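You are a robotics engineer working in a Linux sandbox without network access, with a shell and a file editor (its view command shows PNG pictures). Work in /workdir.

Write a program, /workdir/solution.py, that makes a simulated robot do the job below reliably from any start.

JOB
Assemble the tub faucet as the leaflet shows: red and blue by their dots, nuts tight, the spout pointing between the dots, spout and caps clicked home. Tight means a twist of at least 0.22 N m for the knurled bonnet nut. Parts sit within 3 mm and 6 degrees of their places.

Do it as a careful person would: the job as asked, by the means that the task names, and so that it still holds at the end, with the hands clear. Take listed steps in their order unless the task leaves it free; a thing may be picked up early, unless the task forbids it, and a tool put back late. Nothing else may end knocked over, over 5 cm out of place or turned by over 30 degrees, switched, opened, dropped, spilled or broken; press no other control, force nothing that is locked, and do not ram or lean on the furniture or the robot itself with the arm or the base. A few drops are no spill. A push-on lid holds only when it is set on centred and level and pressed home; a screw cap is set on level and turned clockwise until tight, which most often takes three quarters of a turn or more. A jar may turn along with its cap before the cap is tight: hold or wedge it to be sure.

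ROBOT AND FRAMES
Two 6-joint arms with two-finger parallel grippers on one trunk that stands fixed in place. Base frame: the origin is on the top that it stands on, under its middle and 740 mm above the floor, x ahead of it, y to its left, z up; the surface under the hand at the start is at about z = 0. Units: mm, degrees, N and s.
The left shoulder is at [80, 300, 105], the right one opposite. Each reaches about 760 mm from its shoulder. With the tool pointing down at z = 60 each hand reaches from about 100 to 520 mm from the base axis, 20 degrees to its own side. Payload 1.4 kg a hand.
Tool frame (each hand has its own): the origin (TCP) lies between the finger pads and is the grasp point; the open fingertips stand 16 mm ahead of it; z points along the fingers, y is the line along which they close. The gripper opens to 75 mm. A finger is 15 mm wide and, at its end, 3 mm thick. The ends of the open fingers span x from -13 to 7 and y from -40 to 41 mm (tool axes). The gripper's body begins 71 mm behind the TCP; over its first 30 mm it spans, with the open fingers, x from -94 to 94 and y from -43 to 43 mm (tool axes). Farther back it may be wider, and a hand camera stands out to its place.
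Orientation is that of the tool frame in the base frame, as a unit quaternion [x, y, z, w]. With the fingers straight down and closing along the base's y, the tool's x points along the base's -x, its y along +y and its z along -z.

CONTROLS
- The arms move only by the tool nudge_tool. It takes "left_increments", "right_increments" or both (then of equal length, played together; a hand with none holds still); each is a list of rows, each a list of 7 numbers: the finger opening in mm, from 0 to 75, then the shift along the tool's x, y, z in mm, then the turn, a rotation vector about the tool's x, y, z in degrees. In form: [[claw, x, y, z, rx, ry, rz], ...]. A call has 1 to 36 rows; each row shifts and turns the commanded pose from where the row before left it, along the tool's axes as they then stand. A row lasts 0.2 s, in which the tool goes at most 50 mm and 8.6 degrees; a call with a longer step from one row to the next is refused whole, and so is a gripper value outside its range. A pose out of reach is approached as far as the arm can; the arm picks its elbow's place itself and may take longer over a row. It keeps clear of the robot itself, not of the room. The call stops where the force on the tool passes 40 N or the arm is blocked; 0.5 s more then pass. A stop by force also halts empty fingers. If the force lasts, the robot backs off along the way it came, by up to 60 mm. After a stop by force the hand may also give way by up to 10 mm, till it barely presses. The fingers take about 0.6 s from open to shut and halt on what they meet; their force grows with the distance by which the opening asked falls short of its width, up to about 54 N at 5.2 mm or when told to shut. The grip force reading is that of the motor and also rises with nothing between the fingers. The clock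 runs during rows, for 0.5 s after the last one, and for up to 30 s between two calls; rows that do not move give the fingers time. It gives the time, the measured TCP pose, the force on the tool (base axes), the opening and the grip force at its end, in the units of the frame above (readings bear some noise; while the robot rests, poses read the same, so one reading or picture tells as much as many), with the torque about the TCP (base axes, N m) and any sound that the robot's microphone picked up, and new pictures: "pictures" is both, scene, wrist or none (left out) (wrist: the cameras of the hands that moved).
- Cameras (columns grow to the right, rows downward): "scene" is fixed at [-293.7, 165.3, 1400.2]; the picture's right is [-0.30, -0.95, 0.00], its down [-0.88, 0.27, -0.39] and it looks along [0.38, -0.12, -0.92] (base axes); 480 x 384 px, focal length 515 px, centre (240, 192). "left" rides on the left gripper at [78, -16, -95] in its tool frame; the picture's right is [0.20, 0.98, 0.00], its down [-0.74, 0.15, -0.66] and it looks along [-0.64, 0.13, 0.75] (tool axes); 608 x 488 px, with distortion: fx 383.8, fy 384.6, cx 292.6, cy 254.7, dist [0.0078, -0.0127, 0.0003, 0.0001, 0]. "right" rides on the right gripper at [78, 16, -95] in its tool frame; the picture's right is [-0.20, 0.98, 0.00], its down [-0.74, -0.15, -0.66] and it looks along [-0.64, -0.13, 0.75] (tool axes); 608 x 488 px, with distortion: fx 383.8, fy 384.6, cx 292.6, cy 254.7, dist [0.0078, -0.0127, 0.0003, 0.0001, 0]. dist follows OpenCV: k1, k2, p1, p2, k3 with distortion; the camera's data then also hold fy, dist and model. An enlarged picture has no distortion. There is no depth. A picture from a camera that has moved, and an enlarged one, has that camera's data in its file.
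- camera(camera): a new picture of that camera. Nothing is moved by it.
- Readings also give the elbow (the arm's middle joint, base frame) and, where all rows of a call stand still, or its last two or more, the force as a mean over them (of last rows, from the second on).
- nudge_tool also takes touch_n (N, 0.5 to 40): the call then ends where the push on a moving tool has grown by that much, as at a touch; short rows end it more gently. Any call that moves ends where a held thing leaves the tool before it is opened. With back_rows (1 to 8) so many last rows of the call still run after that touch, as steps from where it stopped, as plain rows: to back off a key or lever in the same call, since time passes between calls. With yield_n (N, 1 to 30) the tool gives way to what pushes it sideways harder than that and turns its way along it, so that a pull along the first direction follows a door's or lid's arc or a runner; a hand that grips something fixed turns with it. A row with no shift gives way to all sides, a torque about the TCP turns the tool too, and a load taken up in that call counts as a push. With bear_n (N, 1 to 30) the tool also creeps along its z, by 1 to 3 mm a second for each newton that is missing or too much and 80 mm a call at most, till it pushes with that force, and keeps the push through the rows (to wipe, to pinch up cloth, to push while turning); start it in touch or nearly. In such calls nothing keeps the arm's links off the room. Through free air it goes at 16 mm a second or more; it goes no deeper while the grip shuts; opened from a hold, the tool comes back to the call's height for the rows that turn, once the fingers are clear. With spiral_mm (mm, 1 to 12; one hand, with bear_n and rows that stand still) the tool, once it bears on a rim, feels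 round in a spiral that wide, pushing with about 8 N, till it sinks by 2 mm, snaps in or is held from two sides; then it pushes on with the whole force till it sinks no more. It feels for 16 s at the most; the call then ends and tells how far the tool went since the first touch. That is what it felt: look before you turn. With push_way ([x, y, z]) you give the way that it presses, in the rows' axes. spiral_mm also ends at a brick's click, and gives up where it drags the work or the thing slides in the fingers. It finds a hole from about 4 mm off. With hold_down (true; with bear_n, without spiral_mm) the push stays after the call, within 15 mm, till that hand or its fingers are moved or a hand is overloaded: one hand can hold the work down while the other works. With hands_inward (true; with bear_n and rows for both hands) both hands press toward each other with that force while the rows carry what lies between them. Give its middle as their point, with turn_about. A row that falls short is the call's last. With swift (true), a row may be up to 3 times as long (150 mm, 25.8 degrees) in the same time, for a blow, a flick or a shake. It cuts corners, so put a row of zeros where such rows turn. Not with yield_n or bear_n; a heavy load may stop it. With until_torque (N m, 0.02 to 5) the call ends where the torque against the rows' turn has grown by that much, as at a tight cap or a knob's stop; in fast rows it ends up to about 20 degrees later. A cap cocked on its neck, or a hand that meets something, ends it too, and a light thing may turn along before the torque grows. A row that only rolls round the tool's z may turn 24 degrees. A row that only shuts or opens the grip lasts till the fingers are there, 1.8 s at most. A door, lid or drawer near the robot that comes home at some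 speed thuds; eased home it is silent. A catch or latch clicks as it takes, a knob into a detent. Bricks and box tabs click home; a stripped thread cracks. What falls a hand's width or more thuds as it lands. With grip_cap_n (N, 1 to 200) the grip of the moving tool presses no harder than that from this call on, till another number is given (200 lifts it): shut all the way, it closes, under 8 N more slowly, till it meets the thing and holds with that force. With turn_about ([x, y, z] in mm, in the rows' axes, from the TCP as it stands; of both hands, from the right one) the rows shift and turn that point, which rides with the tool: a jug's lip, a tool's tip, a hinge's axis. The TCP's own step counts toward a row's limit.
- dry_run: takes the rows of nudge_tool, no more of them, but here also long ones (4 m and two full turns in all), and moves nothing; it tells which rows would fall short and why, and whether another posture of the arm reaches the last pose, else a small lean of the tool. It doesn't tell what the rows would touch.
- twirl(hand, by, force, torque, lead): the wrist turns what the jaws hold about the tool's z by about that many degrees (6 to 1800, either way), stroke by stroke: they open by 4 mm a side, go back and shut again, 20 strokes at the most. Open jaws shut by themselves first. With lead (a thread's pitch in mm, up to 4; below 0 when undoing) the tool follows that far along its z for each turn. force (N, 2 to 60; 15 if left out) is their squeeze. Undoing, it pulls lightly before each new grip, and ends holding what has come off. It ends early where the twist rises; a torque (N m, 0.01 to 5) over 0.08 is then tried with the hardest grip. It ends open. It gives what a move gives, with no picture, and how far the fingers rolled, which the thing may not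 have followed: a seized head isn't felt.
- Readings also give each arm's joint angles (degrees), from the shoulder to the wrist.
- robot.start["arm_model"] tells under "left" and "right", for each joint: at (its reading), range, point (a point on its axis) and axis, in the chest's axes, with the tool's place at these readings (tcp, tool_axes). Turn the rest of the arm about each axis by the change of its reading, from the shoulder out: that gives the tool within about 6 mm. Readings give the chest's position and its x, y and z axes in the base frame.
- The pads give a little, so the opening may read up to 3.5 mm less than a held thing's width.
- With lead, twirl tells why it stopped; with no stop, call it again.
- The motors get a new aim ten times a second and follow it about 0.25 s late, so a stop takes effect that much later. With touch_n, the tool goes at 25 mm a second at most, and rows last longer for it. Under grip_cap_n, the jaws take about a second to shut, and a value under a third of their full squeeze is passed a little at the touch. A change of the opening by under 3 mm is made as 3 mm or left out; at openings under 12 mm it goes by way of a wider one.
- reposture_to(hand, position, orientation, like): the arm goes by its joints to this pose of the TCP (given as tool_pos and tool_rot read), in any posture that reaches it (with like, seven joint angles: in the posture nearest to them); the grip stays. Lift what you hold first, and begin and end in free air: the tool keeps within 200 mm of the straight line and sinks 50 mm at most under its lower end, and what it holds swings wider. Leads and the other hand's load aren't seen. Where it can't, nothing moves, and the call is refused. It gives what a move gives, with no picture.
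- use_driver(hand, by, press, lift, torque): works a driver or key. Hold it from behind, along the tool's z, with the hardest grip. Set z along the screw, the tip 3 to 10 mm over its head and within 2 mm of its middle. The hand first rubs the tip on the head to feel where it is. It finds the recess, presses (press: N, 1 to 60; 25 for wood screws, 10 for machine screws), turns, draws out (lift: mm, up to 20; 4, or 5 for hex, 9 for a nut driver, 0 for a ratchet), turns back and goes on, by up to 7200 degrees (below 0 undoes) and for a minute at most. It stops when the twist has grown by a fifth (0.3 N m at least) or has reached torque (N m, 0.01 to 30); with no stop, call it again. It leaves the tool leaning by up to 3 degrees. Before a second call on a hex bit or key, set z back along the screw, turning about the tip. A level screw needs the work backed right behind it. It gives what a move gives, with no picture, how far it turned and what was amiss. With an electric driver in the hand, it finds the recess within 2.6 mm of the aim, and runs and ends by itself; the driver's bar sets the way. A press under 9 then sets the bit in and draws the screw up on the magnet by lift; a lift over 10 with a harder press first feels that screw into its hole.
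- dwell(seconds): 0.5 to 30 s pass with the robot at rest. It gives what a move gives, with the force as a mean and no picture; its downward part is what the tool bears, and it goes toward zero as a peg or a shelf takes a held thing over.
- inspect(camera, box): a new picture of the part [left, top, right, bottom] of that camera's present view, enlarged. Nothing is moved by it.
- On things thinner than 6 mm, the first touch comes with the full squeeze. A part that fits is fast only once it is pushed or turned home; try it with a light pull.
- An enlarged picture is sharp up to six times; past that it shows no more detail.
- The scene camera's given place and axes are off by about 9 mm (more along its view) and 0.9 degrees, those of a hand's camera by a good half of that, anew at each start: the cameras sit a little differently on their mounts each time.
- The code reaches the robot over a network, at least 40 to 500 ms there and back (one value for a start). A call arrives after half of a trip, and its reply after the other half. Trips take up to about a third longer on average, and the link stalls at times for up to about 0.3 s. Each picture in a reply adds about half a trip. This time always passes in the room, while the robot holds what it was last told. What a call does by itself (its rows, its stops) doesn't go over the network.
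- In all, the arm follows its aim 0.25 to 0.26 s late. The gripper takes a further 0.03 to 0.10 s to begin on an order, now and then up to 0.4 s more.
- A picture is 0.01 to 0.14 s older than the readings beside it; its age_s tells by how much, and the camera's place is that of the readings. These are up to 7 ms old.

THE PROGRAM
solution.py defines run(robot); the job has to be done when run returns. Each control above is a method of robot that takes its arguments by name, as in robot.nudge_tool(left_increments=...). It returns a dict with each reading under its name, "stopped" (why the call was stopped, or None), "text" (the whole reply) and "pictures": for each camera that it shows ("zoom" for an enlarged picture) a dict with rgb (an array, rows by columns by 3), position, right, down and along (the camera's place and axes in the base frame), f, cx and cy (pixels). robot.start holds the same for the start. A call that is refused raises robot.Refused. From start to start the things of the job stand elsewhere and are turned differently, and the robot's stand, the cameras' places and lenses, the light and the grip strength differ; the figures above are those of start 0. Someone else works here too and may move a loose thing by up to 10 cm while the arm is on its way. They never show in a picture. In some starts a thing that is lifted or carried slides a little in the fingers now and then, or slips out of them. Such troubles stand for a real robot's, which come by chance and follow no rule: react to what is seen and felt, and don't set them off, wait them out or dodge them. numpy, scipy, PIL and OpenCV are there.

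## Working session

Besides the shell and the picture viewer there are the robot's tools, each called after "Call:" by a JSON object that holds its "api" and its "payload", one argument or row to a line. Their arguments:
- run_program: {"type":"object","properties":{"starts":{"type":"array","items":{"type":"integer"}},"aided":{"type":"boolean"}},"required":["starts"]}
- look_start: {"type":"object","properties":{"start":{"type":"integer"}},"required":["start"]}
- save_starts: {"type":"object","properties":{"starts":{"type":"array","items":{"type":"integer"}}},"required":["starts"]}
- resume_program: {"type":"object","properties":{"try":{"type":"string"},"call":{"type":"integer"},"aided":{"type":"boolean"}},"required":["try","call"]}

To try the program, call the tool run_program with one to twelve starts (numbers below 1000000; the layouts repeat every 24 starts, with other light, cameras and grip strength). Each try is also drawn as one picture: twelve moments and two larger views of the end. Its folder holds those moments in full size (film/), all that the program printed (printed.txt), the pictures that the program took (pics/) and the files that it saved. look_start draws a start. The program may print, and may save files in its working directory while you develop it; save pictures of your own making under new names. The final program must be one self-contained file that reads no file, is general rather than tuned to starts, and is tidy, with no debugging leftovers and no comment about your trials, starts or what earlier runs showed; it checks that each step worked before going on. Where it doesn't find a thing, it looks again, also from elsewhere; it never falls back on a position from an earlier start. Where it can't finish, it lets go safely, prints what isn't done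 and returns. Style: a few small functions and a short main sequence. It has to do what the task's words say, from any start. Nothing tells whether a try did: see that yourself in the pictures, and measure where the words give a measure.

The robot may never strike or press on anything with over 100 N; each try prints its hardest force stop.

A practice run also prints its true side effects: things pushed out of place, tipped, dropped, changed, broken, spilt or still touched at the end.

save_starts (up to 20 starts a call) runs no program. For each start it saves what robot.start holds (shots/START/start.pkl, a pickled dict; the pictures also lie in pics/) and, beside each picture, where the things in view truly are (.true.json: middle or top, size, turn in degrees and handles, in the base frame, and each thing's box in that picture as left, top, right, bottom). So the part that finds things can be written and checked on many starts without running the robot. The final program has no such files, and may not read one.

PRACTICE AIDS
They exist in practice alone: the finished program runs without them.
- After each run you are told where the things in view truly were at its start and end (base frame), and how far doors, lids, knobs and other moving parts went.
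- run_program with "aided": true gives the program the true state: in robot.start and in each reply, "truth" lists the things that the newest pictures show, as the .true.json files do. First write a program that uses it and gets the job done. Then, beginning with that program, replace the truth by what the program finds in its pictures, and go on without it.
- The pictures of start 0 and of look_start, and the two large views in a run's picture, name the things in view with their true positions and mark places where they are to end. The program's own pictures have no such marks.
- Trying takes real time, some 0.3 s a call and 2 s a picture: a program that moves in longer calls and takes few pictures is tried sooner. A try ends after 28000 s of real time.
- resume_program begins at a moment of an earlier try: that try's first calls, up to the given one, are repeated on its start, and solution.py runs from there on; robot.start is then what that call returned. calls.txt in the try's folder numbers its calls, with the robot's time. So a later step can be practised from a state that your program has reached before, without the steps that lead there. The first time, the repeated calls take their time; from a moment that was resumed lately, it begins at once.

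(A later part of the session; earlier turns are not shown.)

```bash
cd /workdir && cat src/70_job.py src/80_main.py dev.py
```

```text
# ---------------------------------------------------------------- putting the parts on

# For each part: the height of its seat and of its peg's top, and how deep in the part the peg meets its hole.
FITS = {"cartridge": (50, RIM, 0), "nut": (62, 131, 17), "cover": (DECK, 131, 38), "knob": (87, 131, 0), "cap": (123, 131, 0),
        "flange": (DECK, POST_TOP, 0), "spout": (57, POST_TOP, 0), "button": (169, 177.5, 0)}
SLIDING, CLICKING = ("nut", "cover", "flange"), ("cap", "spout", "button")
TRIES = ((0, 0), (2.5, 0), (-2.5, 0), (0, 2.5), (0, -2.5), (5, 0), (-5, 0), (3, 3), (-3, -3), (3, -3), (-3, 3))
ASIDE = np.vstack([np.zeros(3)] + [far * HEADINGS[::2, :3, 0] for far in (10, 20, 32, 45)])


def rise_to(thing):
    """How far above its seat a part is brought."""
    low, top, _ = FITS[thing.kind]
    return top - low + (9.0 if thing.kind == "spout" else 16.0)


def goal_of(bench, thing):
    low = FITS[thing.kind][0]
    if thing.kind == "button":
        return bench.spout.pose @ shift((*PIN, low - FITS["spout"][0]))
    return bench.plate.pose @ shift((bench.valves[thing.colour], 0, low) if thing.colour else (*POST, low))


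def peg_of(thing):
    """The edges of what a part goes on, in the frame of the part's goal."""
    def above(kind, lowest):
        shape = SHAPES[kind] + np.r_[0, 0, FITS[kind][0], np.zeros(11)]
        return shape[shape[:, 2] > lowest]

    if thing.kind == "button":
        shape = above("spout", 163) - np.r_[PIN, np.zeros(12)]
        shape = shape[norm(shape[:, :2], axis=1) < 8]
    elif thing.kind in ("flange", "spout"):
        shape = post((0, 0))
    elif thing.kind == "cartridge":
        shape = valve((0, 0))
    else:
        shape = above("cartridge", {"nut": RIM, "cover": 80, "knob": 87, "cap": 123}[thing.kind])
    return shape - np.r_[0, 0, FITS[thing.kind][0], np.zeros(11)]


def lookout(bench, arm, seat, peg):
    """The tool pose over a seat from which the camera sees the top of the peg past the held part."""
    view, thing = see_hold(arm, look(arm)), arm.held
    poses = shift(ASIDE + rise_to(thing) * UP) @ seat @ inv(thing.hold)
    top = apply(seat, peg[peg[:, 2] > peg[:, 2].max() - 12, :3][::5])
    hidden = 1 - view.shows(view.project(apply(view.tcp @ inv(poses), np.vstack([top + 5 * UP, top])))).mean(1)
    costs = effort(arm, shift(-8 * UP) @ poses, 8, gap_for(thing), bench.blocks()) / 4 + norm(ASIDE, axis=1) / 10 + 25 * hidden
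    return poses[costs.argmin()]


def sight(bench, arm, seat):
    """Holds the part where the camera sees both it and its peg; returns the seat as seen."""
    thing, peg = arm.held, peg_of(arm.held)
    go(bench, arm, lookout(bench, arm, seat, peg))
    check_hold(arm)
    view, wobble, found = see_hold(arm, look(arm)), 2.5 * (thing.kind == "nut"), []
    for x, y in ((0, 0), (4, 0), (-4, 0), (0, 4), (0, -4)):
        pose, agreement = fit(peg, shift((x, y, 0)) @ seat, [view], (2, 2, 0.7, wobble, wobble, 0), (4, 2.5, 1.5, 1, 0.7))
        found.append((rating(agreement) + 0.07 * (x == y == 0), pose))
    rated, seen = best(found)
    top = (0, 0, FITS[thing.kind][1] - FITS[thing.kind][0])
    return shift((apply(seen, top) - apply(seat, top)) * [1, 1, 0] * (rated > 0.25)) @ seat


def height_over(arm, seat):
    return (arm.tcp() @ arm.held.hold)[2, 3] - seat[2, 3]


def depth_in(arm, seat):
    """How far the held part is on its peg; what the hand gives under its push is left out."""
    low, top, hollow = FITS[arm.held.kind]
    return top - low - hollow - height_over(arm, seat) - 0.12 * arm.force


def enter(arm, seat):
    """Tries to bring the held part onto its peg; True if it is well on it."""
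    thing, (low, top, hollow) = arm.held, FITS[arm.held.kind]
    mouth, entry = apply(thing.hold, (0, 0, hollow)), top - low - hollow

    def at(height):
        return shift(height * UP) @ seat @ inv(thing.hold)

    if height_over(arm, seat) > entry + 7:
        glide(arm, at(height_over(arm, seat)))
    glide(arm, at(entry + 5))
    trim(arm, at(entry + 3.5), mouth, 1.5)
    for height in (entry - 1, entry - 6):
        creep(arm, at(height), mouth)
    for force in (7, 12, 17, 22, 27):
        if depth_in(arm, seat) > 3.5 or thing.clicked or (force > 7 and depth_in(arm, seat) < 1):
            break
        bear(arm, at(height_over(arm, seat) - 1.5), mouth, -force * UP)
    return depth_in(arm, seat) > 3.5 or thing.clicked


def thread(bench, arm, seat):
    """Brings the held part onto its peg, feeling round for it if need be; returns the seat that it has found."""
    thing, seat = arm.held, sight(bench, arm, seat)
    ahead = unit((arm.tcp() @ arm.mount - seat)[:3, 3] * [1, 1, 0])
    for forth, aside in TRIES:
        tried = shift(forth * ahead + aside * np.cross(UP, ahead)) @ seat
        if enter(arm, tried):
            return tried
        glide(arm, shift((depth_in(arm, tried) + 9) * UP) @ arm.tcp())
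        check_hold(arm)
        see_hold(arm, look(arm))
    bench.doubt = True
    raise Trouble(f"the {thing.name} does not go onto its peg")


def push_home(arm, seat):
    """Pushes the held part down its peg, ever harder where it sticks, till it clicks or stands firm on its seat."""
    thing, force, firm = arm.held, 6.0, 0
    mouth, pose = apply(thing.hold, (0, 0, FITS[thing.kind][2])), seat @ inv(thing.hold)
    way = unit(seat[:3, 3] - apply(pose, (2, 0, 6))) if thing.kind == "spout" else -UP
    if thing.kind in SLIDING:
        glide(arm, pose, 4)
    if thing.kind == "spout":
        glide(arm, shift(min(5, height_over(arm, seat)) * UP) @ pose, 4)
        trim(arm, shift(height_over(arm, seat) * UP) @ pose, mouth)
    for _ in range(40):
        before = height_over(arm, seat)
        bear(arm, shift((before - 1.5) * UP) @ pose, mouth, force * way)
        height = height_over(arm, seat)
        firm += height < 2.5 and thing.kind not in CLICKING
        if thing.clicked or firm and (thing.kind in SLIDING or firm > 2 or height < -3):
            return
        stuck = firm or before - height < 1.0
        if norm((apply(arm.tcp(), mouth) - seat[:3, 3])[:2]) > 7 or height < -8 or stuck and (arm.force > 34 or force > 50):
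            break
        force += 4.5 * bool(stuck)
    raise Trouble(f"the {thing.name} does not go home")


def see_seated(arm, thing, goal):
    """Checks in a picture that a part stands on its seat."""
    view = look(arm)
    fits = [fit(thing.shape, shift(z * UP) @ goal, [view], (0.7, 0.7, 3, 0, 0, 0), (3, 2, 1.5, 1)) for z in (0, 4, 8, 13, 20)]
    rated, pose = best([(rating(agreement), pose) for pose, agreement in fits])
    if rated < 0.12 or pose[2, 3] - goal[2, 3] > 4.5:
        thing.pose = pose
        raise Trouble(f"the {thing.name} is not seen on its seat")


def put_on(bench, thing):
    """Puts a part on its peg and pushes it home; one that is on but not home is gripped anew."""
    if bench.doubt:
        find_plate_again(bench)
    goal, again = goal_of(bench, thing), thing.mounted
    if thing.clicked:
        return
    if again:
        arm, way, _ = choose(bench, thing, goal)
        take(bench, arm, thing, way)
        seat = goal
    else:
        arm, seat = fetch(bench, thing, goal)
        seat = thread(bench, arm, seat)
    if not thing.clicked:
        push_home(arm, seat)
    thing.mounted = True
    let_go(arm, goal)
    if not thing.clicked and not again:
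        see_seated(arm, thing, goal)


def stroke_for(bench, nut):
    """The arm and the tool poses, in clockwise order and 5 degrees apart, of the longest turn that the nut can be given."""
    (poses, costs), found = grips(nut), []
    for arm in bench.arms:
        free = effort(arm, nut.pose @ poses, 12, gap_for(nut), bench.blocks()) < 11
        for row, first in zip(*np.nonzero(free & ~np.roll(free, -1, 1))):
            count = min(15, free[row, (first - np.arange(len(HEADINGS))) % len(HEADINGS)].argmin())
            found.append((count - 3 * costs[row], arm, nut.pose @ spin(2, -np.arange(0, 12 * count - 11, 5.0)) @ poses[row, first]))
    if not found:
        raise Trouble(f"no hand can turn the {nut.name}")
    return best(found)[1:]


def screw(arm, nut, poses):
    """Grips the nut and turns it through these poses; returns how far it went if it came to a stop, else None."""
    trim(arm, poses[0], apply(inv(poses[0]) @ nut.pose, (0, 0, HOLDS["nut"][1])), 1.0, 2)
    grip(arm, 0.0)
    if abs(arm.width - HOLDS["nut"][0]) > 4.5:
        raise Trouble(f"the fingers have missed the {nut.name}")
    for first in range(1, len(poses), 3):
        follow(arm, arm.joints_for(poses[first:first + 3]))
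        nut.turned += 5 * len(poses[first:first + 3])
        if abs(arm.torque) > 0.32:
            return 5 * first


def tighten(bench, nut):
    """Turns a nut stroke by stroke, till it also stands against a fresh grip."""
    (arm, stroke), stopped = stroke_for(bench, nut), False
    arm.opening = gap_for(nut)
    go(bench, arm, shift(12 * UP) @ stroke[0])
    glide(arm, stroke[0])
    while nut.turned < 2500:
        poses = shift(-min(nut.turned / 270, 4) * UP) @ stroke
        stop = screw(arm, nut, poses)
        relax(arm)
        grip(arm, gap_for(nut))
        if stopped and stop is not None and stop < 30:
            return glide(arm, shift(15 * UP) @ arm.tcp())
        stopped = stop is not None
        reached = norm(step_between(poses, arm.tcp())[:, 3:], axis=1).argmin()
        follow(arm, arm.joints_for(poses[reached::-1]))
    raise Trouble(f"the {nut.name} does not get tight")
# ---------------------------------------------------------------- the job


def back_off(bench, arm):
    """After a trouble: leaves a part that is on its peg there, and lifts the hand and what else it holds clear."""
    arm.resync()
    thing, rise = arm.held, 30.0
    if thing and not thing.clicked and abs(arm.width - HOLDS[thing.kind][0]) > 4.5:
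        thing.lose(arm.tcp() @ thing.hold)
        arm.held = None
    if arm.held:
        goal = goal_of(bench, thing)
        over = (arm.tcp() @ thing.hold - goal)[:3, 3]
        if thing.clicked or thing.kind != "spout" and norm(over[:2]) < 10 and depth_in(arm, goal) > 3.5:
            thing.mounted = True
            return let_go(arm, shift(max(over[2], 0) * (not thing.clicked) * UP) @ goal)
        thing.mounted, rise = False, rise_to(thing) - over[2] if norm(over[:2]) < 25 else rise
    elif arm.opening == 0:
        grip(arm, float(np.clip(arm.width + 20, 40, 75)))
    if rise > 0 and clearance(arm, arm.q[None], hand_balls(arm.opening), bench.blocks(), 40.0)[0] < 35:
        glide(arm, shift(rise * UP) @ arm.tcp())


def attempt(bench, step, *things):
    """Tries a step till it has worked; False if it won't."""
    for _ in range(6):
        try:
            step(bench, *things)
            return True
        except (Trouble, bench.robot.Refused) as trouble:
            print("trouble:", trouble)
        for arm in bench.arms:
            with contextlib.suppress(Trouble, bench.robot.Refused):
                back_off(bench, arm)
    return False


def retire(bench):
    """Sets down what a hand still holds, and takes both hands clear."""
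    for arm in bench.arms:
        if arm.held:
            set_down(bench, arm, None)
    for arm in sorted(bench.arms, key=lambda arm: arm.tcp()[2, 3]):
        park(bench, arm)


def run(robot):
    bench = Bench(robot)
    steps = [("find the parts", find_things)]
    for thing in bench.parts:
        steps.append((f"put the {thing.name} on", put_on, thing))
        steps += [(f"tighten the {thing.name}", tighten, thing)] * (thing.kind == "nut")
    while steps and attempt(bench, *steps[0][1:]):
        steps.pop(0)
    attempt(bench, retire)
    print("Not done: " + ", ".join(step[0] for step in steps) if steps else "The faucet is assembled.")
import pickle,time,os,traceback,resource,builtins
np.set_printoptions(precision=1,suppress=True,linewidth=200)
def log(*a): builtins.print(*a,file=open('log.txt','a'))
def print(*a): log('##',*a);builtins.print(*a) if 'rouble' not in str(a[0]) else None
class Spy:
    def __init__(s,r): s.r=r;s.start=r.start;s.Refused=r.Refused;s.n=0;s.truth={};s.now=[];s.t=0;s.see(r.start)
    def see(s,o):
        s.t=o.get('time',s.t)
        if o.get('truth'): s.now=o['truth']
        for t in o.get('truth') or []: s.truth[(t['name'],tuple(t['centre']))]=t
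    def __getattr__(s,k):
        def f(**kw):
            try: o=getattr(s.r,k)(**kw)
            except s.Refused as e: log('   ! REFUSED',s.n,k,e);raise
            s.n+=1;s.see(o)
            odd=[l for l in o['text'].split('\n') if not l.startswith(('left_','right_','time','chest','taken','left joints','right joints')) and 'every row is in' not in l]
            if odd: log('   !',s.n,k,str(odd)[:260])
            return o
        return f
KIND={'valve cartridge':'cartridge','valve cover':'cover','crystal knob':'knob','spout flange':'flange','knurled bonnet nut':'nut','index cap':'cap','diverter button':'button','arched spout':'spout','spout holder':'holder','faucet deck plate':'plate'}
def state(a,tag,want=None):
    r=a.reply;T=a.tcp();P=T@a.held.hold if a.held else T
    log(f'  [{a.robot.n}] {tag}',P[:3,3],'' if want is None else f'miss {P[:3,3]-want[:3,3]}','F',r[a.hand+'_wrist_force'],r[a.hand+'_wrist_torque'][2],'w',a.width)
def near_truth(rb,kind,p,pool=None):
    c=[t for t in (pool or rb.now) if KIND.get(t['name'])==kind]
    if not c: return None
    t=min(c,key=lambda t:norm(np.array(t['centre'])-p));return t['centre'],t['foot_top_z'],t['tilt'],t['yaw']
def tilt_of(P): return round(float(np.degrees(np.arccos(np.clip(P[2,2],-1,1)))),1)
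def yaw_of(P): return round(float(np.degrees(np.arctan2(P[1,0],P[0,0]))),1)
def plain(o): return {k:v for k,v in vars(o).items() if k not in('robot','other','held','reply','shape')}
def save(b,tag):
    rb=b.robot
    pickle.dump((rb.n,b.calibration.guess,[plain(a) for a in b.arms],[plain(t) for t in b.things],{k:getattr(b,k) for k in('fixed','table','valves','eyes','doubt')},[a.held and b.things.index(a.held) for a in b.arms]),open(f'{tag}.pkl','wb'));log('SAVED',tag,rb.n,'t',rb.t,'cpu',round(time.process_time()),'MB',resource.getrusage(0).ru_maxrss//1024)
def restore(rb,f):
    start=rb.start;rb.start=pickle.load(open('/workdir/shots/0/start.pkl','rb'));b=Bench(rb);rb.start=start
    rb.n,b.calibration.guess,A,T,D,H=pickle.load(open(f,'rb'));vars(b).update(D)
    for o,d in zip(b.arms+b.things,A+T): vars(o).update(d)
    for a,h in zip(b.arms,H): a.held=None if h is None else b.things[h]
    return b
def after(name):
    def deco(g):
        f=globals()[name]
        def w(*a,**k):
            r=f(*a,**k);g(r,*a,**k);return r
        globals()[name]=w
    return deco
def keep(tag,v,a,**k):
    d={x:y for x,y in vars(v).items() if x not in('arm','rgb','room','hues')};d['png']=cv2.imencode('.jpg',v.rgb,[1,97,cv2.IMWRITE_JPEG_SAMPLING_FACTOR,cv2.IMWRITE_JPEG_SAMPLING_FACTOR_444])[1];d.update(k);d['tint']=a.tint;d['truth']=a.robot.now
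    os.makedirs('views',exist_ok=True);pickle.dump(d,open(f'views/{a.robot.n:04d}_{tag}.pkl','wb'))
def centre_of(th,P): return apply(P,(0,-57.5,60) if th.kind=='spout' else (0,0,getattr(th,'height',0)/2))
@after('see_hold')
def _(r,a,v):
    P=v.tcp@a.held.hold;c=centre_of(a.held,P);t=near_truth(a.robot,a.held.kind,c);keep('hold_'+a.held.kind,v,a,part=P,kind=a.held.kind)
    log(f'  [{a.robot.n}] inhand {a.held.rated:.2f}',c,'tilt',tilt_of(P),'tcp in part',inv(a.held.hold)[2,3].round(1),'w',a.width,'' if t is None else f'err {c-t[0]} true tilt {t[2]}')
@after('choose')
def _(r,b,th,goal): log(' plan',th.name,r[0].hand,'lean',np.degrees(np.arctan2(-r[1][2,0],-r[1][2,2])).round(),'at',th.pose[:3,3],'relay',None if r[2] is None else (r[2][:2,3],yaw_of(inv(goal)@r[2])))
@after('sight')
def _(r,b,a,seat): log('  sight',r[:3,3],'moved',(r-seat)[:2,3],'aside',((a.tcp()@a.held.hold)-seat)[:2,3],'rated',np.round(FITTED[-5:],2).tolist())
FITTED=[]
@after('fit')
def _(r,*a,**k): FITTED.append(rating(r[1]));del FITTED[:-5]
@after('enter')
def _(r,a,seat): state(a,f'enter {r} depth {depth_in(a,seat):.1f}',seat)
@after('bear')
def _(r,a,pose,pt,push): state(a,f'bear {norm(push):.0f}',pose@a.held.hold if a.held else pose)
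@after('let_go')
def _(r,a,pose):
    v=look(a);th=[t for t in BENCH.things if t.pose is pose][0];keep('left_'+th.kind,v,a,part=pose,kind=th.kind)
    log('  left',th.kind,centre_of(th,pose),yaw_of(pose),'truth',near_truth(a.robot,th.kind,centre_of(th,pose)))
@after('stroke_for')
def _(r,*a): log(' stroke',r[0].hand,'lean',180-tilt_of(r[1][0]),'span',5*len(r[1])-5)
@after('screw')
def _(r,a,nut,poses): log(f'  [{a.robot.n}] screw',r,nut.turned,'torque',a.torque,'most',max(TORQUES[:-1],default=0),'F',round(a.force),'w',a.width);TORQUES.clear()
TORQUES=[]
@after('follow')
def _(r,a,*x,**k):
    if a.opening==0 and not a.held: TORQUES.append(abs(a.torque))
_confirm=confirm
def confirm(b,th,v):
    old=th.pose;keep('rest_'+th.kind,v,v.arm,part=old,kind=th.kind);r,p=settle(th,old,[v]);c=centre_of(th,p);t=near_truth(b.robot,th.kind,c)
    log(f'  [{b.robot.n}] settle {r:.2f} moved',(p-old)[:3,3],yaw_of(inv(old)@p),'' if t is None else f'err {c-t[0]} yaw {yaw_of(p)} {t[3]}');_confirm(b,th,v)
def show(b,things):
    out=''
    for th in things:
        if th.pose is None: out+=f'{th.kind[:3]} NONE ';continue
        c=centre_of(th,th.pose);t=near_truth(b.robot,th.kind,c,list(b.robot.truth.values()))
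        out+=f'{th.kind[:3]} {th.rated:.2f}'+('' if t is None else f'/{norm((c-t[0])[:2]):.0f}')+' '
    log(' found',out.replace(' 0.',' .'))
@after('find_all')
def _(r,b,v): show(b,b.things)
@after('search')
def _(r,b,th): show(b,[th])
@after('look_at')
def _(r,b,place,*a):
    log(f'  [{b.robot.n}] looked at',place,[v.arm.hand[0]+str(round(norm(v.eye-place))) for v in r])
    for k,v in enumerate(r): keep(f'look{k}',v,v.arm)
_attempt=attempt
def attempt(b,step,*things):
    global BENCH;BENCH=b;tag='_'.join([step.__name__]+[t.name.replace(' ','_') for t in things]);log('STEP',tag);TORQUES.clear()
    r=_attempt(b,step,*things);save(b,tag)
    if step is find_things: b.calibration.views.clear();b.calibration.marks.clear();b.calibration.matches.clear()
    return r
_run=run
def run(robot):
    try: _run(Spy(robot))
    except Exception: log(traceback.format_exc());builtins.print('CRASH',traceback.format_exc()[-300:])
```

Call:
{"api": "run_program", "payload": {
  "starts": [0,2,3,9,11,20,5,23],
  "aided": true
}}

```text
start 0: the program ran to its end; ended at 1979 s after 977 calls; force stops 0; side effects: none; picture: runs/024_start0/film.png
truly, at the start (base frame, mm): faucet deck plate middle [257.0, 2.0, 43.0], turned 2.0 degrees; valve cartridge middle [159.0, 250.0, 41.0], turned -99.0 degrees; valve cover middle [493.0, -266.0, 21.0], turned -47.0 degrees; crystal knob middle [188.0, 118.0, 18.0], turned -105.0 degrees; valve cartridge middle [109.0, 396.0, 41.0], turned -115.0 degrees; valve cover middle [182.0, -271.0, 21.0], turned -51.0 degrees; crystal knob middle [148.0, -399.0, 18.0], turned 170.0 degrees; spout flange middle [319.0, -392.0, 6.0], turned 33.0 degrees; knurled bonnet nut middle [254.0, -97.0, 11.0], turned -15.0 degrees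; index cap middle [302.0, -273.0, 7.0], turned -76.0 degrees; knurled bonnet nut middle [414.0, -236.0, 11.0], turned -105.0 degrees; index cap middle [342.0, -148.0, 7.0], turned -90.0 degrees; arched spout middle [410.0, 451.0, 80.0], turned -96.0 degrees; diverter button middle [241.0, 425.0, 9.0], turned -63.0 degrees; spout holder middle [410.0, 451.0, 44.0], turned -96.0 degrees; leaflet middle [619.0, 69.0, 133.0], turned -98.0 degrees
truly, at the end (base frame, mm): faucet deck plate middle [257.0, 2.0, 43.0], turned 2.0 degrees; valve cover middle [142.0, -2.0, 67.0], turned 42.0 degrees; crystal knob middle [371.0, 6.0, 105.0], turned -67.0 degrees; valve cover middle [372.0, 5.0, 67.0], turned 67.0 degrees; crystal knob middle [142.0, -1.0, 105.0], turned -165.0 degrees; spout flange middle [256.0, 14.0, 52.0], turned 106.0 degrees; index cap middle [142.0, -1.0, 130.0], turned -11.0 degrees; index cap middle [371.0, 6.0, 130.0], turned -76.0 degrees; arched spout middle [310.0, 51.0, 123.0], turned 122.0 degrees; spout holder middle [404.0, 434.0, 44.0], turned -97.0 degrees
Not done: put the spout on, put the button on

start 2: the program ran to its end; ended at 507 s after 342 calls; force stops 0; side effects: none; picture: runs/024_start2/film.png
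truly, at the start (base frame, mm): faucet deck plate middle [306.0, 187.0, 43.0], turned -92.0 degrees; valve cartridge middle [89.0, 419.0, 41.0], turned 2.0 degrees; valve cover middle [457.0, -238.0, 21.0], turned 16.0 degrees; crystal knob middle [195.0, 77.0, 18.0], turned -143.0 degrees; valve cartridge middle [445.0, 373.0, 41.0], turned -169.0 degrees; valve cover middle [40.0, -101.0, 21.0], turned -109.0 degrees; crystal knob middle [288.0, -311.0, 18.0], turned 107.0 degrees; spout flange middle [489.0, 5.0, 6.0], turned 157.0 degrees; knurled bonnet nut middle [241.0, -74.0, 11.0], turned -120.0 degrees; knurled bonnet nut middle [433.0, -160.0, 11.0], turned -101.0 degrees; arched spout middle [340.0, 551.0, 80.0], turned -93.0 degrees; leaflet middle [648.0, 206.0, 133.0], turned -89.0 degrees; spout holder middle [340.0, 551.0, 44.0], turned -93.0 degrees
truly, at the end (base frame, mm): faucet deck plate middle [306.0, 187.0, 43.0], turned -92.0 degrees; valve cartridge middle [89.0, 419.0, 41.0], turned 2.0 degrees; valve cover middle [457.0, -238.0, 21.0], turned 16.0 degrees; crystal knob middle [195.0, 77.0, 18.0], turned -143.0 degrees; valve cartridge middle [445.0, 373.0, 41.0], turned -169.0 degrees; crystal knob middle [288.0, -311.0, 18.0], turned 107.0 degrees; knurled bonnet nut middle [241.0, -74.0, 11.0], turned -120.0 degrees; arched spout middle [340.0, 551.0, 80.0], turned -93.0 degrees; spout holder middle [340.0, 551.0, 44.0], turned -93.0 degrees
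Not done: put the red cartridge on, put the blue cartridge on, put the red nut on, tighten the red nut, put the blue nut on, tighten the blue nut, put the red cover on, put the blue cover on, put the red knob on, put the blue knob on, put the red cap on, put the blue cap on, put the flange on, put the spout on, put the button on

start 3: the program ran to its end; ended at 1603 s after 778 calls; force stops 0; side effects: none; picture: runs/024_start3/film.png
truly, at the start (base frame, mm): faucet deck plate middle [330.0, 0.0, 43.0], turned -90.0 degrees; valve cover middle [484.0, -262.0, 21.0], turned 39.0 degrees; crystal knob middle [187.0, -170.0, 18.0], turned 117.0 degrees; valve cartridge middle [546.0, 341.0, 41.0], turned 9.0 degrees; valve cover middle [377.0, -239.0, 21.0], turned -168.0 degrees; crystal knob middle [226.0, 37.0, 18.0], turned 52.0 degrees; spout flange middle [459.0, 18.0, 6.0], turned -121.0 degrees; index cap middle [381.0, -426.0, 7.0], turned -72.0 degrees; knurled bonnet nut middle [249.0, -338.0, 11.0], turned -70.0 degrees; index cap middle [343.0, -334.0, 7.0], turned 123.0 degrees; arched spout middle [372.0, 330.0, 80.0], turned -90.0 degrees; diverter button middle [58.0, 95.0, 9.0], turned 144.0 degrees; spout holder middle [373.0, 330.0, 44.0], turned -90.0 degrees; leaflet middle [627.0, 71.0, 133.0], turned -85.0 degrees
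truly, at the end (base frame, mm): faucet deck plate middle [330.0, 0.0, 43.0], turned -90.0 degrees; valve cover middle [329.0, 116.0, 67.0], turned 92.0 degrees; crystal knob middle [330.0, -115.0, 105.0], turned -176.0 degrees; valve cover middle [329.0, -115.0, 67.0], turned -138.0 degrees; crystal knob middle [330.0, 115.0, 105.0], turned 22.0 degrees; index cap middle [330.0, 115.0, 130.0], turned -7.0 degrees; index cap middle [330.0, -115.0, 130.0], turned 165.0 degrees; arched spout middle [284.0, 0.0, 118.0], turned -90.0 degrees; diverter button middle [272.0, 0.0, 178.0], turned -31.0 degrees; spout holder middle [373.0, 330.0, 44.0], turned -90.0 degrees
The faucet is assembled.

start 9: the program ran to its end; ended at 1145 s after 609 calls; force stops 0; side effects: tf index0 is still touched; picture: runs/024_start9/film.png
truly, at the start (base frame, mm): faucet deck plate middle [283.0, 110.0, 43.0], turned 177.0 degrees; valve cartridge middle [251.0, 358.0, 41.0], turned 19.0 degrees; valve cover middle [555.0, -164.0, 21.0], turned -115.0 degrees; crystal knob middle [264.0, 259.0, 18.0], turned 18.0 degrees; valve cover middle [131.0, -205.0, 21.0], turned 62.0 degrees; crystal knob middle [378.0, -219.0, 18.0], turned 78.0 degrees; spout flange middle [108.0, -61.0, 6.0], turned -22.0 degrees; knurled bonnet nut middle [222.0, -57.0, 11.0], turned -150.0 degrees; index cap middle [223.0, -135.0, 7.0], turned -71.0 degrees; knurled bonnet nut middle [290.0, -286.0, 11.0], turned -77.0 degrees; index cap middle [259.0, -203.0, 7.0], turned -39.0 degrees; arched spout middle [354.0, 519.0, 80.0], turned -94.0 degrees; diverter button middle [203.0, 546.0, 9.0], turned -155.0 degrees; spout holder middle [354.0, 519.0, 44.0], turned -94.0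 degrees; leaflet middle [596.0, 117.0, 133.0], turned -91.0 degrees
truly, at the end (base frame, mm): faucet deck plate middle [283.0, 110.0, 43.0], turned 177.0 degrees; valve cover middle [398.0, 104.0, 67.0], turned -106.0 degrees; crystal knob middle [168.0, 115.0, 105.0], turned -33.0 degrees; valve cover middle [168.0, 114.0, 67.0], turned -17.0 degrees; crystal knob middle [397.0, 104.0, 105.0], turned 162.0 degrees; spout flange middle [108.0, -61.0, 6.0], turned -22.0 degrees; index cap middle [219.0, -123.0, 56.0], turned -71.0 degrees; index cap middle [259.0, -203.0, 7.0], turned -39.0 degrees; arched spout middle [354.0, 519.0, 80.0], turned -94.0 degrees; diverter button middle [203.0, 546.0, 9.0], turned -155.0 degrees; leaflet middle [596.0, 117.0, 133.0], turned -91.0 degrees
Not done: put the red cap on, put the blue cap on, put the flange on, put the spout on, put the button on

start 11: the program ran to its end; ended at 1964 s after 906 calls; force stops 0; side effects: none; picture: runs/024_start11/film.png
truly, at the start (base frame, mm): faucet deck plate middle [283.0, 33.0, 43.0], turned 144.0 degrees; valve cartridge middle [499.0, 180.0, 41.0], turned -99.0 degrees; valve cover middle [189.0, -443.0, 21.0], turned -98.0 degrees; crystal knob middle [424.0, -497.0, 18.0], turned 73.0 degrees; valve cartridge middle [538.0, 473.0, 41.0], turned 33.0 degrees; valve cover middle [365.0, -234.0, 21.0], turned -170.0 degrees; crystal knob middle [139.0, -220.0, 18.0], turned 21.0 degrees; spout flange middle [253.0, -351.0, 6.0], turned -96.0 degrees; knurled bonnet nut middle [274.0, -224.0, 11.0], turned 93.0 degrees; index cap middle [269.0, -451.0, 7.0], turned -61.0 degrees; knurled bonnet nut middle [430.0, -389.0, 11.0], turned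 10.0 degrees; index cap middle [315.0, -296.0, 7.0], turned -154.0 degrees; arched spout middle [374.0, 328.0, 80.0], turned -83.0 degrees; spout holder middle [374.0, 328.0, 44.0], turned -83.0 degrees; leaflet middle [639.0, 29.0, 133.0], turned -88.0 degrees
truly, at the end (base frame, mm): faucet deck plate middle [283.0, 33.0, 43.0], turned 144.0 degrees; valve cover middle [190.0, 98.0, 67.0], turned -73.0 degrees; crystal knob middle [376.0, -35.0, 105.0], turned 143.0 degrees; valve cover middle [377.0, -35.0, 67.0], turned -145.0 degrees; spout flange middle [276.0, 24.0, 52.0], turned -36.0 degrees; index cap middle [376.0, -35.0, 130.0], turned 59.0 degrees; arched spout middle [374.0, 328.0, 80.0], turned -83.0 degrees; spout holder middle [374.0, 328.0, 44.0], turned -83.0 degrees
Not done: put the flange on, put the spout on, put the button on

start 20: the program ran to its end; ended at 1519 s after 644 calls; force stops 0; side effects: tf index1 is still touched; picture: runs/024_start20/film.png
truly, at the start (base frame, mm): faucet deck plate middle [336.0, -165.0, 43.0], turned -96.0 degrees; valve cartridge middle [372.0, 258.0, 41.0], turned -165.0 degrees; valve cover middle [476.0, -359.0, 21.0], turned 126.0 degrees; crystal knob middle [317.0, -577.0, 18.0], turned -86.0 degrees; valve cartridge middle [103.0, -141.0, 41.0], turned 10.0 degrees; valve cover middle [606.0, -512.0, 21.0], turned 14.0 degrees; crystal knob middle [350.0, -697.0, 18.0], turned 48.0 degrees; spout flange middle [345.0, -425.0, 6.0], turned 156.0 degrees; knurled bonnet nut middle [180.0, -334.0, 11.0], turned -107.0 degrees; index cap middle [143.0, -607.0, 7.0], turned -111.0 degrees; knurled bonnet nut middle [389.0, -568.0, 11.0], turned 176.0 degrees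; arched spout middle [372.0, 130.0, 80.0], turned -90.0 degrees; diverter button middle [224.0, -196.0, 9.0], turned -19.0 degrees; spout holder middle [373.0, 130.0, 44.0], turned -90.0 degrees
truly, at the end (base frame, mm): faucet deck plate middle [336.0, -165.0, 43.0], turned -96.0 degrees; valve cartridge middle [348.0, -50.0, 90.0], turned 154.0 degrees; valve cover middle [348.0, -50.0, 67.0], turned 174.0 degrees; crystal knob middle [347.0, -50.0, 105.0], turned -2.0 degrees; valve cover middle [325.0, -278.0, 67.0], turned 78.0 degrees; crystal knob middle [324.0, -279.0, 105.0], turned 97.0 degrees; spout flange middle [345.0, -425.0, 6.0], turned 156.0 degrees; index cap middle [348.0, -50.0, 130.0], turned -2.0 degrees; knurled bonnet nut middle [348.0, -50.0, 69.0], turned -124.0 degrees; index cap middle [356.0, -509.0, 60.0], turned 35.0 degrees; arched spout middle [372.0, 130.0, 80.0], turned -90.0 degrees; diverter button middle [224.0, -196.0, 9.0], turned -19.0 degrees; leaflet middle [642.0, -167.0, 133.0], turned -88.0 degrees
Not done: put the blue cap on, put the flange on, put the spout on, put the button on

start 5: the program ran to its end; ended at 1679 s after 867 calls; force stops 0; side effects: none; picture: runs/024_start5/film.png
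truly, at the start (base frame, mm): faucet deck plate middle [321.0, 195.0, 43.0], turned -94.0 degrees; valve cartridge middle [509.0, 204.0, 11.0], turned 153.0 degrees; valve cover middle [139.0, -153.0, 21.0], turned 9.0 degrees; crystal knob middle [191.0, 126.0, 18.0], turned 10.0 degrees; valve cartridge middle [491.0, 685.0, 41.0], turned -69.0 degrees; valve cover middle [436.0, -58.0, 21.0], turned 40.0 degrees; crystal knob middle [141.0, -231.0, 18.0], turned -7.0 degrees; spout flange middle [471.0, 262.0, 6.0], turned 156.0 degrees; knurled bonnet nut middle [201.0, -25.0, 11.0], turned -88.0 degrees; index cap middle [316.0, -238.0, 7.0], turned -51.0 degrees; knurled bonnet nut middle [286.0, -79.0, 11.0], turned 163.0 degrees; index cap middle [223.0, -124.0, 7.0], turned -86.0 degrees; arched spout middle [365.0, 517.0, 80.0], turned -90.0 degrees; diverter button middle [150.0, 257.0, 9.0], turned 23.0 degrees; leaflet middle [635.0, 298.0, 133.0], turned -90.0 degrees; spout holder middle [365.0, 517.0, 44.0], turned -90.0 degrees
truly, at the end (base frame, mm): faucet deck plate middle [321.0, 196.0, 43.0], turned -94.0 degrees; valve cover middle [314.0, 82.0, 67.0], turned -24.0 degrees; crystal knob middle [313.0, 81.0, 105.0], turned 25.0 degrees; valve cover middle [329.0, 312.0, 67.0], turned 90.0 degrees; crystal knob middle [329.0, 311.0, 105.0], turned 66.0 degrees; index cap middle [329.0, 311.0, 130.0], turned 11.0 degrees; index cap middle [313.0, 81.0, 130.0], turned -60.0 degrees; arched spout middle [275.0, 200.0, 117.0], turned -94.0 degrees; diverter button middle [150.0, 257.0, 9.0], turned 23.0 degrees; spout holder middle [365.0, 517.0, 44.0], turned -90.0 degrees
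Not done: put the button on

start 23: the program ran to its end; ended at 1651 s after 885 calls; force stops 0; side effects: none; picture: runs/024_start23/film.png
truly, at the start (base frame, mm): faucet deck plate middle [445.0, 191.0, 43.0], turned -135.0 degrees; valve cartridge middle [535.0, 495.0, 41.0], turned -28.0 degrees; valve cover middle [557.0, 135.0, 21.0], turned -62.0 degrees; crystal knob middle [440.0, -10.0, 18.0], turned -147.0 degrees; valve cartridge middle [519.0, 416.0, 41.0], turned -81.0 degrees; valve cover middle [429.0, -117.0, 21.0], turned 174.0 degrees; crystal knob middle [126.0, 135.0, 18.0], turned -46.0 degrees; spout flange middle [332.0, 344.0, 6.0], turned -43.0 degrees; knurled bonnet nut middle [292.0, 4.0, 11.0], turned -125.0 degrees; index cap middle [102.0, 22.0, 7.0], turned -151.0 degrees; knurled bonnet nut middle [197.0, 6.0, 11.0], turned -162.0 degrees; index cap middle [320.0, -122.0, 7.0], turned 95.0 degrees; arched spout middle [738.0, 377.0, 80.0], turned -132.0 degrees; diverter button middle [307.0, 435.0, 9.0], turned 29.0 degrees; leaflet middle [710.0, 21.0, 133.0], turned -133.0 degrees
truly, at the end (base frame, mm): faucet deck plate middle [446.0, 191.0, 43.0], turned -135.0 degrees; valve cover middle [527.0, 272.0, 67.0], turned -65.0 degrees; crystal knob middle [527.0, 272.0, 105.0], turned -126.0 degrees; valve cover middle [364.0, 108.0, 67.0], turned -161.0 degrees; crystal knob middle [364.0, 110.0, 105.0], turned 107.0 degrees; spout flange middle [454.0, 182.0, 52.0], turned -70.0 degrees; index cap middle [527.0, 272.0, 130.0], turned 134.0 degrees; index cap middle [364.0, 110.0, 130.0], turned 128.0 degrees; arched spout middle [245.0, 178.0, 20.0], turned 44.0 degrees; diverter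 button middle [307.0, 435.0, 9.0], turned 29.0 degrees
Not done: put the spout on, put the button on
```

```bash
cd /workdir && for s in 0 2 3 9 11 20 5 23; do echo "=== $s"; grep -h "##\|STEP" runs/024_start$s/log.txt | grep -B1 "##" | grep -v "^--" | uniq -c | cut -c1-170; done; cat tmp/l.sh
```

```text
=== 0
      1 STEP put_on_blue_cartridge
      1 ## trouble: no hand gets hold of the blue cartridge
      1 STEP put_on_red_cover
      1 ## trouble: a move fell short (stopped in row 10 (right hand): the held thing left the tool; the commanded pose is now the measured one)
      1 STEP put_on_spout
      4 ## trouble: the spout is not in the fingers
      2 ## trouble: the spout is no longer where it was
      1 STEP retire
      1 ## Not done: put the spout on, put the button on
=== 2
      1 STEP put_on_red_cartridge
      1 ## trouble: a move fell short (out of reach)
      5 ## trouble: no hand gets hold of the red cartridge
      1 STEP retire
      1 ## Not done: put the red cartridge on, put the blue cartridge on, put the red nut on, tighten the red nut, put the blue nut on, tighten the blue nut, put the red 
=== 3
      1 STEP put_on_red_nut
      1 ## trouble: the red nut is no longer where it was
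      1 STEP retire
      1 ## The faucet is assembled.
=== 9
      1 STEP put_on_blue_cover
      1 ## trouble: a move fell short (stopped in row 10 (right hand): the held thing left the tool; the commanded pose is now the measured one)
      1 STEP put_on_red_cap
      6 ## trouble: there is no place to set the red cap down
      1 STEP retire
      6 ## trouble: there is no place to set the red cap down
      1 ## Not done: put the red cap on, put the blue cap on, put the flange on, put the spout on, put the button on
=== 11
      1 STEP put_on_flange
      1 ## trouble: the flange is not seen on its seat
      1 ## trouble: the flange is not in the fingers
      1 ## trouble: the flange is not to be found
      1 ## trouble: a move fell short (out of reach)
      2 ## trouble: no hand gets hold of the flange
      1 STEP retire
      1 ## Not done: put the flange on, put the spout on, put the button on
=== 20
      1 STEP put_on_blue_cap
      6 ## trouble: there is no place to set the blue cap down
      1 STEP retire
      6 ## trouble: there is no place to set the blue cap down
      1 ## Not done: put the blue cap on, put the flange on, put the spout on, put the button on
=== 5
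      1 STEP put_on_red_cartridge
      1 ## trouble: the red cartridge is not seen on its seat
      1 STEP put_on_red_knob
      1 ## trouble: the red knob is not seen on its seat
      1 STEP put_on_button
      6 ## trouble: no hand gets hold of the button
      1 STEP retire
      1 ## Not done: put the button on
=== 23
      1 STEP put_on_red_cartridge
      1 ## trouble: a place is out of the left arm's reach
      1 STEP put_on_spout
      1 ## trouble: the spout is not in the fingers
      1 ## trouble: the spout is no longer where it was
      4 ## trouble: the spout is not in the fingers
      1 STEP retire
      1 ## Not done: put the spout on, put the button on
#!/bin/bash
# l.sh run start from_pattern to_pattern [grep -v pattern]
sed -n "/$3/,/${4:-zzzz}/p" /workdir/runs/$1_start$2/log.txt | grep -v "SAVED\|${5:-zzzz}" | sed 's/  */ /g; s/\[ /[/g; s/ \]/]/g' | cut -c1-${W:-150}
```

```bash
cd /workdir && W=190 tmp/l.sh 024 0 "STEP put_on_spout" "STEP retire" | head -90
```

```text
STEP put_on_spout
 plan spout left lean 8.0 at [467.4 443.7 17.8] relay (array([256.8, 13.9]), 120.0)
 [800] settle 0.30 moved [1.1 1.4 0.1] 0.3 err [1.2 0.1 -2.1] yaw -95.9 -96.0
## trouble: the spout is not in the fingers
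 [817] looked at [468.4 445.1 0.] ['l287', 'l290', 'l291']
 [823] looked at [468.4 445.1 0.] ['l470', 'l368', 'l469']
 found spo .20/1 
 plan spout left lean 8.0 at [465.6 442.1 19.6] relay (array([256.8, 13.9]), 120.0)
 [826] settle 0.32 moved [1.1 1.6 -0.1] 2.3 err [1.1 0.1 -0.4] yaw -89.3 -89.0
## trouble: the spout is not in the fingers
 [848] looked at [466.6 443.7 0.] ['l290', 'l288', 'l296']
 found spo .25/4 
 plan spout left lean 8.0 at [461.1 421.4 19.] relay (array([256.8, 13.9]), 120.0)
 [852] settle 0.14 moved [-0.3 0.1 0.] 2.1 err [-0.7 2. -1.] yaw -91.6 -88.0
## trouble: the spout is not in the fingers
 [873] looked at [460.8 421.5 0.] ['l290', 'l290', 'l369']
 [880] looked at [460.8 421.5 0.] ['l470', 'l471', 'l470']
 found spo .12/8 
 plan spout left lean 8.0 at [456.7 424.9 20.] relay (array([256.8, 13.9]), 120.0)
 [883] settle 0.11 moved [1.4 2.5 0.1] 1.3 err [1.6 23.1 3.1] yaw -91.7 -72.0
 [893] inhand 0.24 [401.9 429.1 115.9] tilt 0.3 tcp in part 54.6 w 33.8 err [2.9 12.1 6.9] true tilt 9
 [894] inhand 0.23 [401.9 429.1 115.9] tilt 0.3 tcp in part 54.6 w 33.8 err [2.9 12.1 6.9] true tilt 9
 [897] inhand 0.22 [323.6 21.4 148.5] tilt 0.9 tcp in part 54.6 w 33.8 err [6.6 -13.6 7.5] true tilt 9
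 sight [256.8 13.9 56.8] moved [0. 0.] aside [17.3 -21.5] rated [0.03, 0.02, 0.02, 0.03, 0.02]
 [906] bear 7 [256.3 13.3 86.3] miss [-0.5 -0.6 1.] F [0.4, 0.0, 7.4] -0.05 w 33.8
 [906] enter False depth -1.3 [256.3 13.3 86.3] miss [-0.5 -0.6 29.5] F [0.4, 0.0, 7.4] -0.05 w 33.8
 [908] inhand 0.21 [305.5 41.8 153.4] tilt 1.0 tcp in part 54.6 w 33.8 err [5.5 -12.2 8.4] true tilt 8
 [914] bear 7 [260.9 15.8 75.8] miss [1.8 0.9 -6.9] F [2.7, -2.2, 0.5] 0.04 w 33.8
 [914] enter True depth 9.7 [260.9 15.8 75.8] miss [1.8 0.9 18.9] F [2.7, -2.2, 0.5] 0.04 w 33.8
 left spout [311.6 47. 114.2] 121.5 truth ([302.0, 61.0, 127.0], [55.0, 198.0], 9, 137.0)
 plan spout left lean 8.0 at [259.1 14.9 58.3] relay None
 [923] settle 0.13 moved [0.9 2.2 -0.1] -0.4 err [10.7 -12.1 -12.9] yaw 121.2 137.0
## trouble: the spout is not in the fingers
 [941] looked at [260.6 17.4 0.] ['l289', 'l289', 'l290']
 [948] looked at [260.6 17.4 0.] ['r469', 'r372', 'r371']
 found spo .00/98 
 plan spout left lean 0.0 at [430.4 354. 19.9] relay (array([256.8, 13.9]), -36.0)
 [952] settle 0.04 moved [0.1 -0.7 -0.] -0.7 err [85. 257.1 -43.1] yaw -38.1 122.0
## trouble: the spout is no longer where it was
 [962] looked at [430.4 354. 0.] ['l291', 'l291', 'l292']
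 [968] looked at [430.4 354. 0.] ['l371', 'l470', 'l369']
 found spo .05/8 
 plan spout left lean 8.0 at [460.8 425.7 19.3] relay (array([256.8, 13.9]), 120.0)
 [972] settle 0.05 moved [1.2 0.6 0.1] -0.1 err [94.6 378.4 -43.6] yaw -93.1 122.0
## trouble: the spout is no longer where it was
STEP retire
```

```bash
cd /workdir && W=190 tmp/l.sh 024 23 "STEP put_on_spout" "STEP retire" | head -60
```

```text
STEP put_on_spout
 plan spout left lean 68.0 at [780.5 339.8 20.4] relay (array([454.5, 182.8]), -12.0)
 [700] settle 0.13 moved [3.8 2. -0.] 2.4 err [-0.2 -1.4 0.3] yaw -126.0 -132.0
 [707] inhand 0.21 [734.3 375.7 109.5] tilt 1.5 tcp in part 90.4 w 39.8 err [2.3 0.7 1.5] true tilt 5
 [708] inhand 0.21 [734.3 375.7 109.5] tilt 1.5 tcp in part 90.4 w 39.8 err [2.3 0.7 1.5] true tilt 5
 [710] inhand 0.18 [375.7 220.2 151.7] tilt 1.2 tcp in part 90.4 w 39.8 err [2.7 -0.8 4.7] true tilt 5
 sight [457.7 178.4 57.1] moved [3.2 -4.4] aside [-48.8 -11.5] rated [0.11, 0.07, 0.2, 0.11, 0.37]
 [720] bear 7 [443.7 178.5 76.2] miss [-14. 0.1 -15.3] F [-1.9, 1.5, 3.1] -0.33 w 40.0
 [720] enter True depth 9.4 [443.7 178.5 76.2] miss [-14. 0.1 19.1] F [-1.9, 1.5, 3.1] -0.33 w 40.0
 ! 723 nudge_tool ['heard: thud']
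 left spout [424.2 230. 114.4] -147.0 truth ([245.0, 178.0, 20.0], [0.0, 40.0], 90, 44.0)
 plan spout left lean 16.0 at [457.7 178.4 58.6] relay None
 [728] settle 0.09 moved [1.1 -0.4 0.] 0.5 err [179.9 51.3 94.5] yaw -146.5 44.0
## trouble: the spout is not in the fingers
 [746] looked at [458.5 178.6 0.] ['l289', 'l289', 'l289']
 [753] looked at [458.5 178.6 0.] ['l470', 'l468', 'l470']
 found spo .07/31 
 plan spout left lean 60.0 at [747.2 407.5 19.8] relay (array([454.5, 182.8]), -12.0)
 [756] settle 0.07 moved [-1.1 0.1 -0.2] 1.1 err [462.7 186.7 59.6] yaw -41.8 44.0
## trouble: the spout is no longer where it was
 [769] looked at [747.2 407.5 0.] ['l282', 'l289', 'l372']
 [775] looked at [747.2 407.5 0.] ['l472', 'l470', 'l470']
 found spo .04/9 
 plan spout left lean 68.0 at [772.9 341.8 19.4] relay (array([454.5, 182.8]), -12.0)
 [779] settle 0.12 moved [-1.8 -0.6 -0.7] -0.8 err [482.1 200.2 58.7] yaw -129.9 44.0
## trouble: the spout is not in the fingers
 [800] looked at [771.2 341.2 0.] ['l291', 'l290', 'l381']
 [808] looked at [771.2 341.2 0.] ['l470', 'l472', 'l470']
 found spo .05/8 
 plan spout left lean 76.0 at [772.5 340.1 18.6] relay (array([454.5, 182.8]), -12.0)
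 [811] settle 0.12 moved [-0.9 1.4 -0.2] 1.3 err [483.6 201.7 58.5] yaw -131.6 44.0
## trouble: the spout is not in the fingers
 [832] looked at [771.6 341.5 0.] ['l369', 'l371', 'l370']
 [839] looked at [771.6 341.5 0.] ['l472', 'l471', 'l469']
 found spo .05/9 
 plan spout left lean 68.0 at [773.1 340.6 19.6] relay (array([454.5, 182.8]), -12.0)
 [844] settle 0.12 moved [1.8 -0.2 -0.6] 0.4 err [485.1 198.5 59.] yaw -128.8 44.0
## trouble: the spout is not in the fingers
 [864] looked at [774.9 340.4 0.] ['l372', 'l375', 'l370']
 [871] looked at [774.9 340.4 0.] ['l471', 'l370', 'l470']
 found spo .04/9 
 plan spout left lean 68.0 at [773.3 340.6 19.5] relay (array([454.5, 182.8]), -12.0)
 [875] settle 0.10 moved [3.7 -1.2 -0.6] 0.8 err [486.8 197. 58.9] yaw -128.1 44.0
## trouble: the spout is not in the fingers
STEP retire
```

```bash
cd /workdir && W=190 tmp/l.sh 024 9 "STEP put_on_red_cap" "STEP retire" | head -14; W=190 tmp/l.sh 024 20 "STEP put_on_blue_cap" "STEP retire" | head -14; W=190 tmp/l.sh 024 11 "STEP put_on_flange" "STEP retire" | head -40
```

```text
STEP put_on_red_cap
 plan red cap left lean 16.0 at [221.8 -135.8 -0.2] relay None
 [573] settle 0.63 moved [-0.6 -0.1 -0.] 0.0 err [-1.8 -0.9 -0.3] yaw 0.0 -71.0
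 [578] inhand 0.70 [218.3 -123.5 58.1] tilt 1.6 tcp in part 17.4 w 16.8 err [-0.7 -0.5 1.1] true tilt 0
## trouble: there is no place to set the red cap down
 [582] inhand 0.72 [217.7 -123.1 57.6] tilt 1.7 tcp in part 17.1 w 16.8 err [-1.3 -0.1 0.6] true tilt 0
## trouble: there is no place to set the red cap down
 [586] inhand 0.75 [217.5 -122.9 58.] tilt 1.8 tcp in part 16.9 w 16.8 err [-1.5 0.1 1.] true tilt 0
## trouble: there is no place to set the red cap down
 [589] inhand 0.74 [217.5 -123. 58.] tilt 1.8 tcp in part 16.9 w 16.8 err [-1.5 0. 1.] true tilt 0
## trouble: there is no place to set the red cap down
 [592] inhand 0.74 [217.7 -123. 57.9] tilt 1.9 tcp in part 17.0 w 16.8 err [-1.3 -0. 1.9] true tilt 0
## trouble: there is no place to set the red cap down
 [595] inhand 0.73 [217.6 -123. 58.] tilt 1.7 tcp in part 16.9 w 16.8 err [-1.4 -0. 2.] true tilt 0
STEP put_on_blue_cap
 plan blue cap right lean 8.0 at [364.7 -515.2 -0.6] relay None
 [603] settle 0.59 moved [-2.2 0.7 -0.1] 0.0 err [0.6 -1.5 -0.7] yaw 0.0 36.0
 [613] inhand 0.75 [356.9 -511.9 58.8] tilt 0.1 tcp in part 17.0 w 16.4 err [0.9 -2.9 -1.2] true tilt 0
## trouble: there is no place to set the blue cap down
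 [617] inhand 0.76 [357.2 -511. 58.9] tilt 0.1 tcp in part 17.0 w 16.4 err [1.2 -2. -1.1] true tilt 0
## trouble: there is no place to set the blue cap down
 [621] inhand 0.76 [357.2 -511.1 58.8] tilt 0.1 tcp in part 17.0 w 16.4 err [1.2 -2.1 -1.2] true tilt 0
## trouble: there is no place to set the blue cap down
 [624] inhand 0.76 [357.2 -511.1 58.8] tilt 0.1 tcp in part 17.0 w 16.4 err [1.2 -2.1 -1.2] true tilt 0
## trouble: there is no place to set the blue cap down
 [627] inhand 0.77 [357.2 -511.1 58.8] tilt 0.2 tcp in part 17.0 w 16.4 err [1.2 -2.1 -1.2] true tilt 0
## trouble: there is no place to set the blue cap down
 [630] inhand 0.76 [357.2 -511.1 58.8] tilt 0.2 tcp in part 17.0 w 16.4 err [1.2 -2.1 -1.2] true tilt 0
STEP put_on_flange
 plan flange right lean 0.0 at [253. -352.2 -1.1] relay None
 [637] settle 0.47 moved [-1.4 -0.4 -0.2] 0.0 err [-1.3 -1.6 -1.8] yaw 0.0 -96.0
 [647] inhand 0.68 [258.6 -355.6 54.8] tilt 1.0 tcp in part 17.6 w 52.0 err [-3.4 -2.6 -0.2] true tilt 1
 [649] inhand 0.70 [357.3 -305.4 53.6] tilt 0.3 tcp in part 17.5 w 52.0 err [-2.7 -1.4 -0.4] true tilt 1
 left flange [355.7 -304. 5.5] 12.0 truth ([360.0, -302.0, 6.0], [0.0, 11.0], 0, -84.0)
 plan flange right lean 8.0 at [355.7 -304. 0.] relay None
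 [658] settle 0.47 moved [3.8 0.2 -0.7] -0.0 err [-0.4 -1.8 -1.2] yaw 12.0 -84.0
 [668] inhand 0.66 [358.1 -309.8 55.5] tilt 0.6 tcp in part 18.3 w 52.7 err [-0.9 -3.8 -0.5] true tilt 0
 [669] inhand 0.66 [358.2 -309.8 55.4] tilt 0.7 tcp in part 18.4 w 52.7 err [-0.8 -3.8 -0.6] true tilt 0
 [671] inhand 0.65 [313.2 16.4 100.8] tilt 0.8 tcp in part 18.7 w 52.7 err [2.2 -1.6 -2.2] true tilt 2
 sight [277.3 21.2 45.] moved [0.8 -1.6] aside [37. -6.4] rated [0.4, 0.22, 0.11, 0.09, 0.4]
 [677] enter True depth 7.2 [277. 22.4 77.6] miss [-0.3 1.1 32.7] F [-0.4, -1.0, 0.2] -0.03 w 52.7
 [679] bear 6 [278.6 20.2 44.2] miss [1.3 -1.1 0.5] F [-1.8, -0.2, 7.9] 0.03 w 52.7
 left flange [276.5 22.8 50.5] 144.2 truth ([276.0, 22.0, 52.0], [46.0, 57.0], 0, -36.0)
## trouble: the flange is not seen on its seat
 plan flange right lean 8.0 at [277.2 22.3 52.6] relay None
 [692] settle 0.25 moved [-0.3 -1. -0.3] 0.0 err [0.9 -0.6 5.8] yaw 144.2 -36.0
## trouble: the flange is not in the fingers
 [708] looked at [276.9 21.4 0.] ['r289', 'r290', 'r291']
 [714] looked at [276.9 21.4 0.] ['r470', 'r470', 'r470']
 [720] looked at [130 -500 0] ['r288', 'r290']
 [725] looked at [380 -500 0] ['r290', 'r289']
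 [730] looked at [630 -500 0] ['r275', 'r290']
 [735] looked at [130 -250 0] ['l291', 'l290']
 [741] looked at [380 -250 0] ['r289', 'r289']
 [745] looked at [630 -250 0] ['r289', 'r291']
 [749] looked at [130 0 0] ['r289', 'r290']
 [754] looked at [380 0 0] ['l292', 'l290']
 [759] looked at [630 0 0] ['r371', 'r472']
 [763] looked at [130 250 0] ['r288', 'r290']
 [769] looked at [380 250 0] ['l291', 'l290']
 [774] looked at [630 250 0] ['l290', 'l289']
 [779] looked at [130 500 0] ['l290', 'l289']
 [783] looked at [380 500 0] ['l291', 'l290']
 [789] looked at [630 500 0] ['l292', 'l293']
## trouble: the flange is not to be found
 [799] looked at [276.9 21.4 0.] ['r370', 'r289', 'r291']
 [806] looked at [276.9 21.4 0.] ['r470', 'r470', 'r470']
 [811] looked at [130 -500 0] ['r289', 'r289']
```

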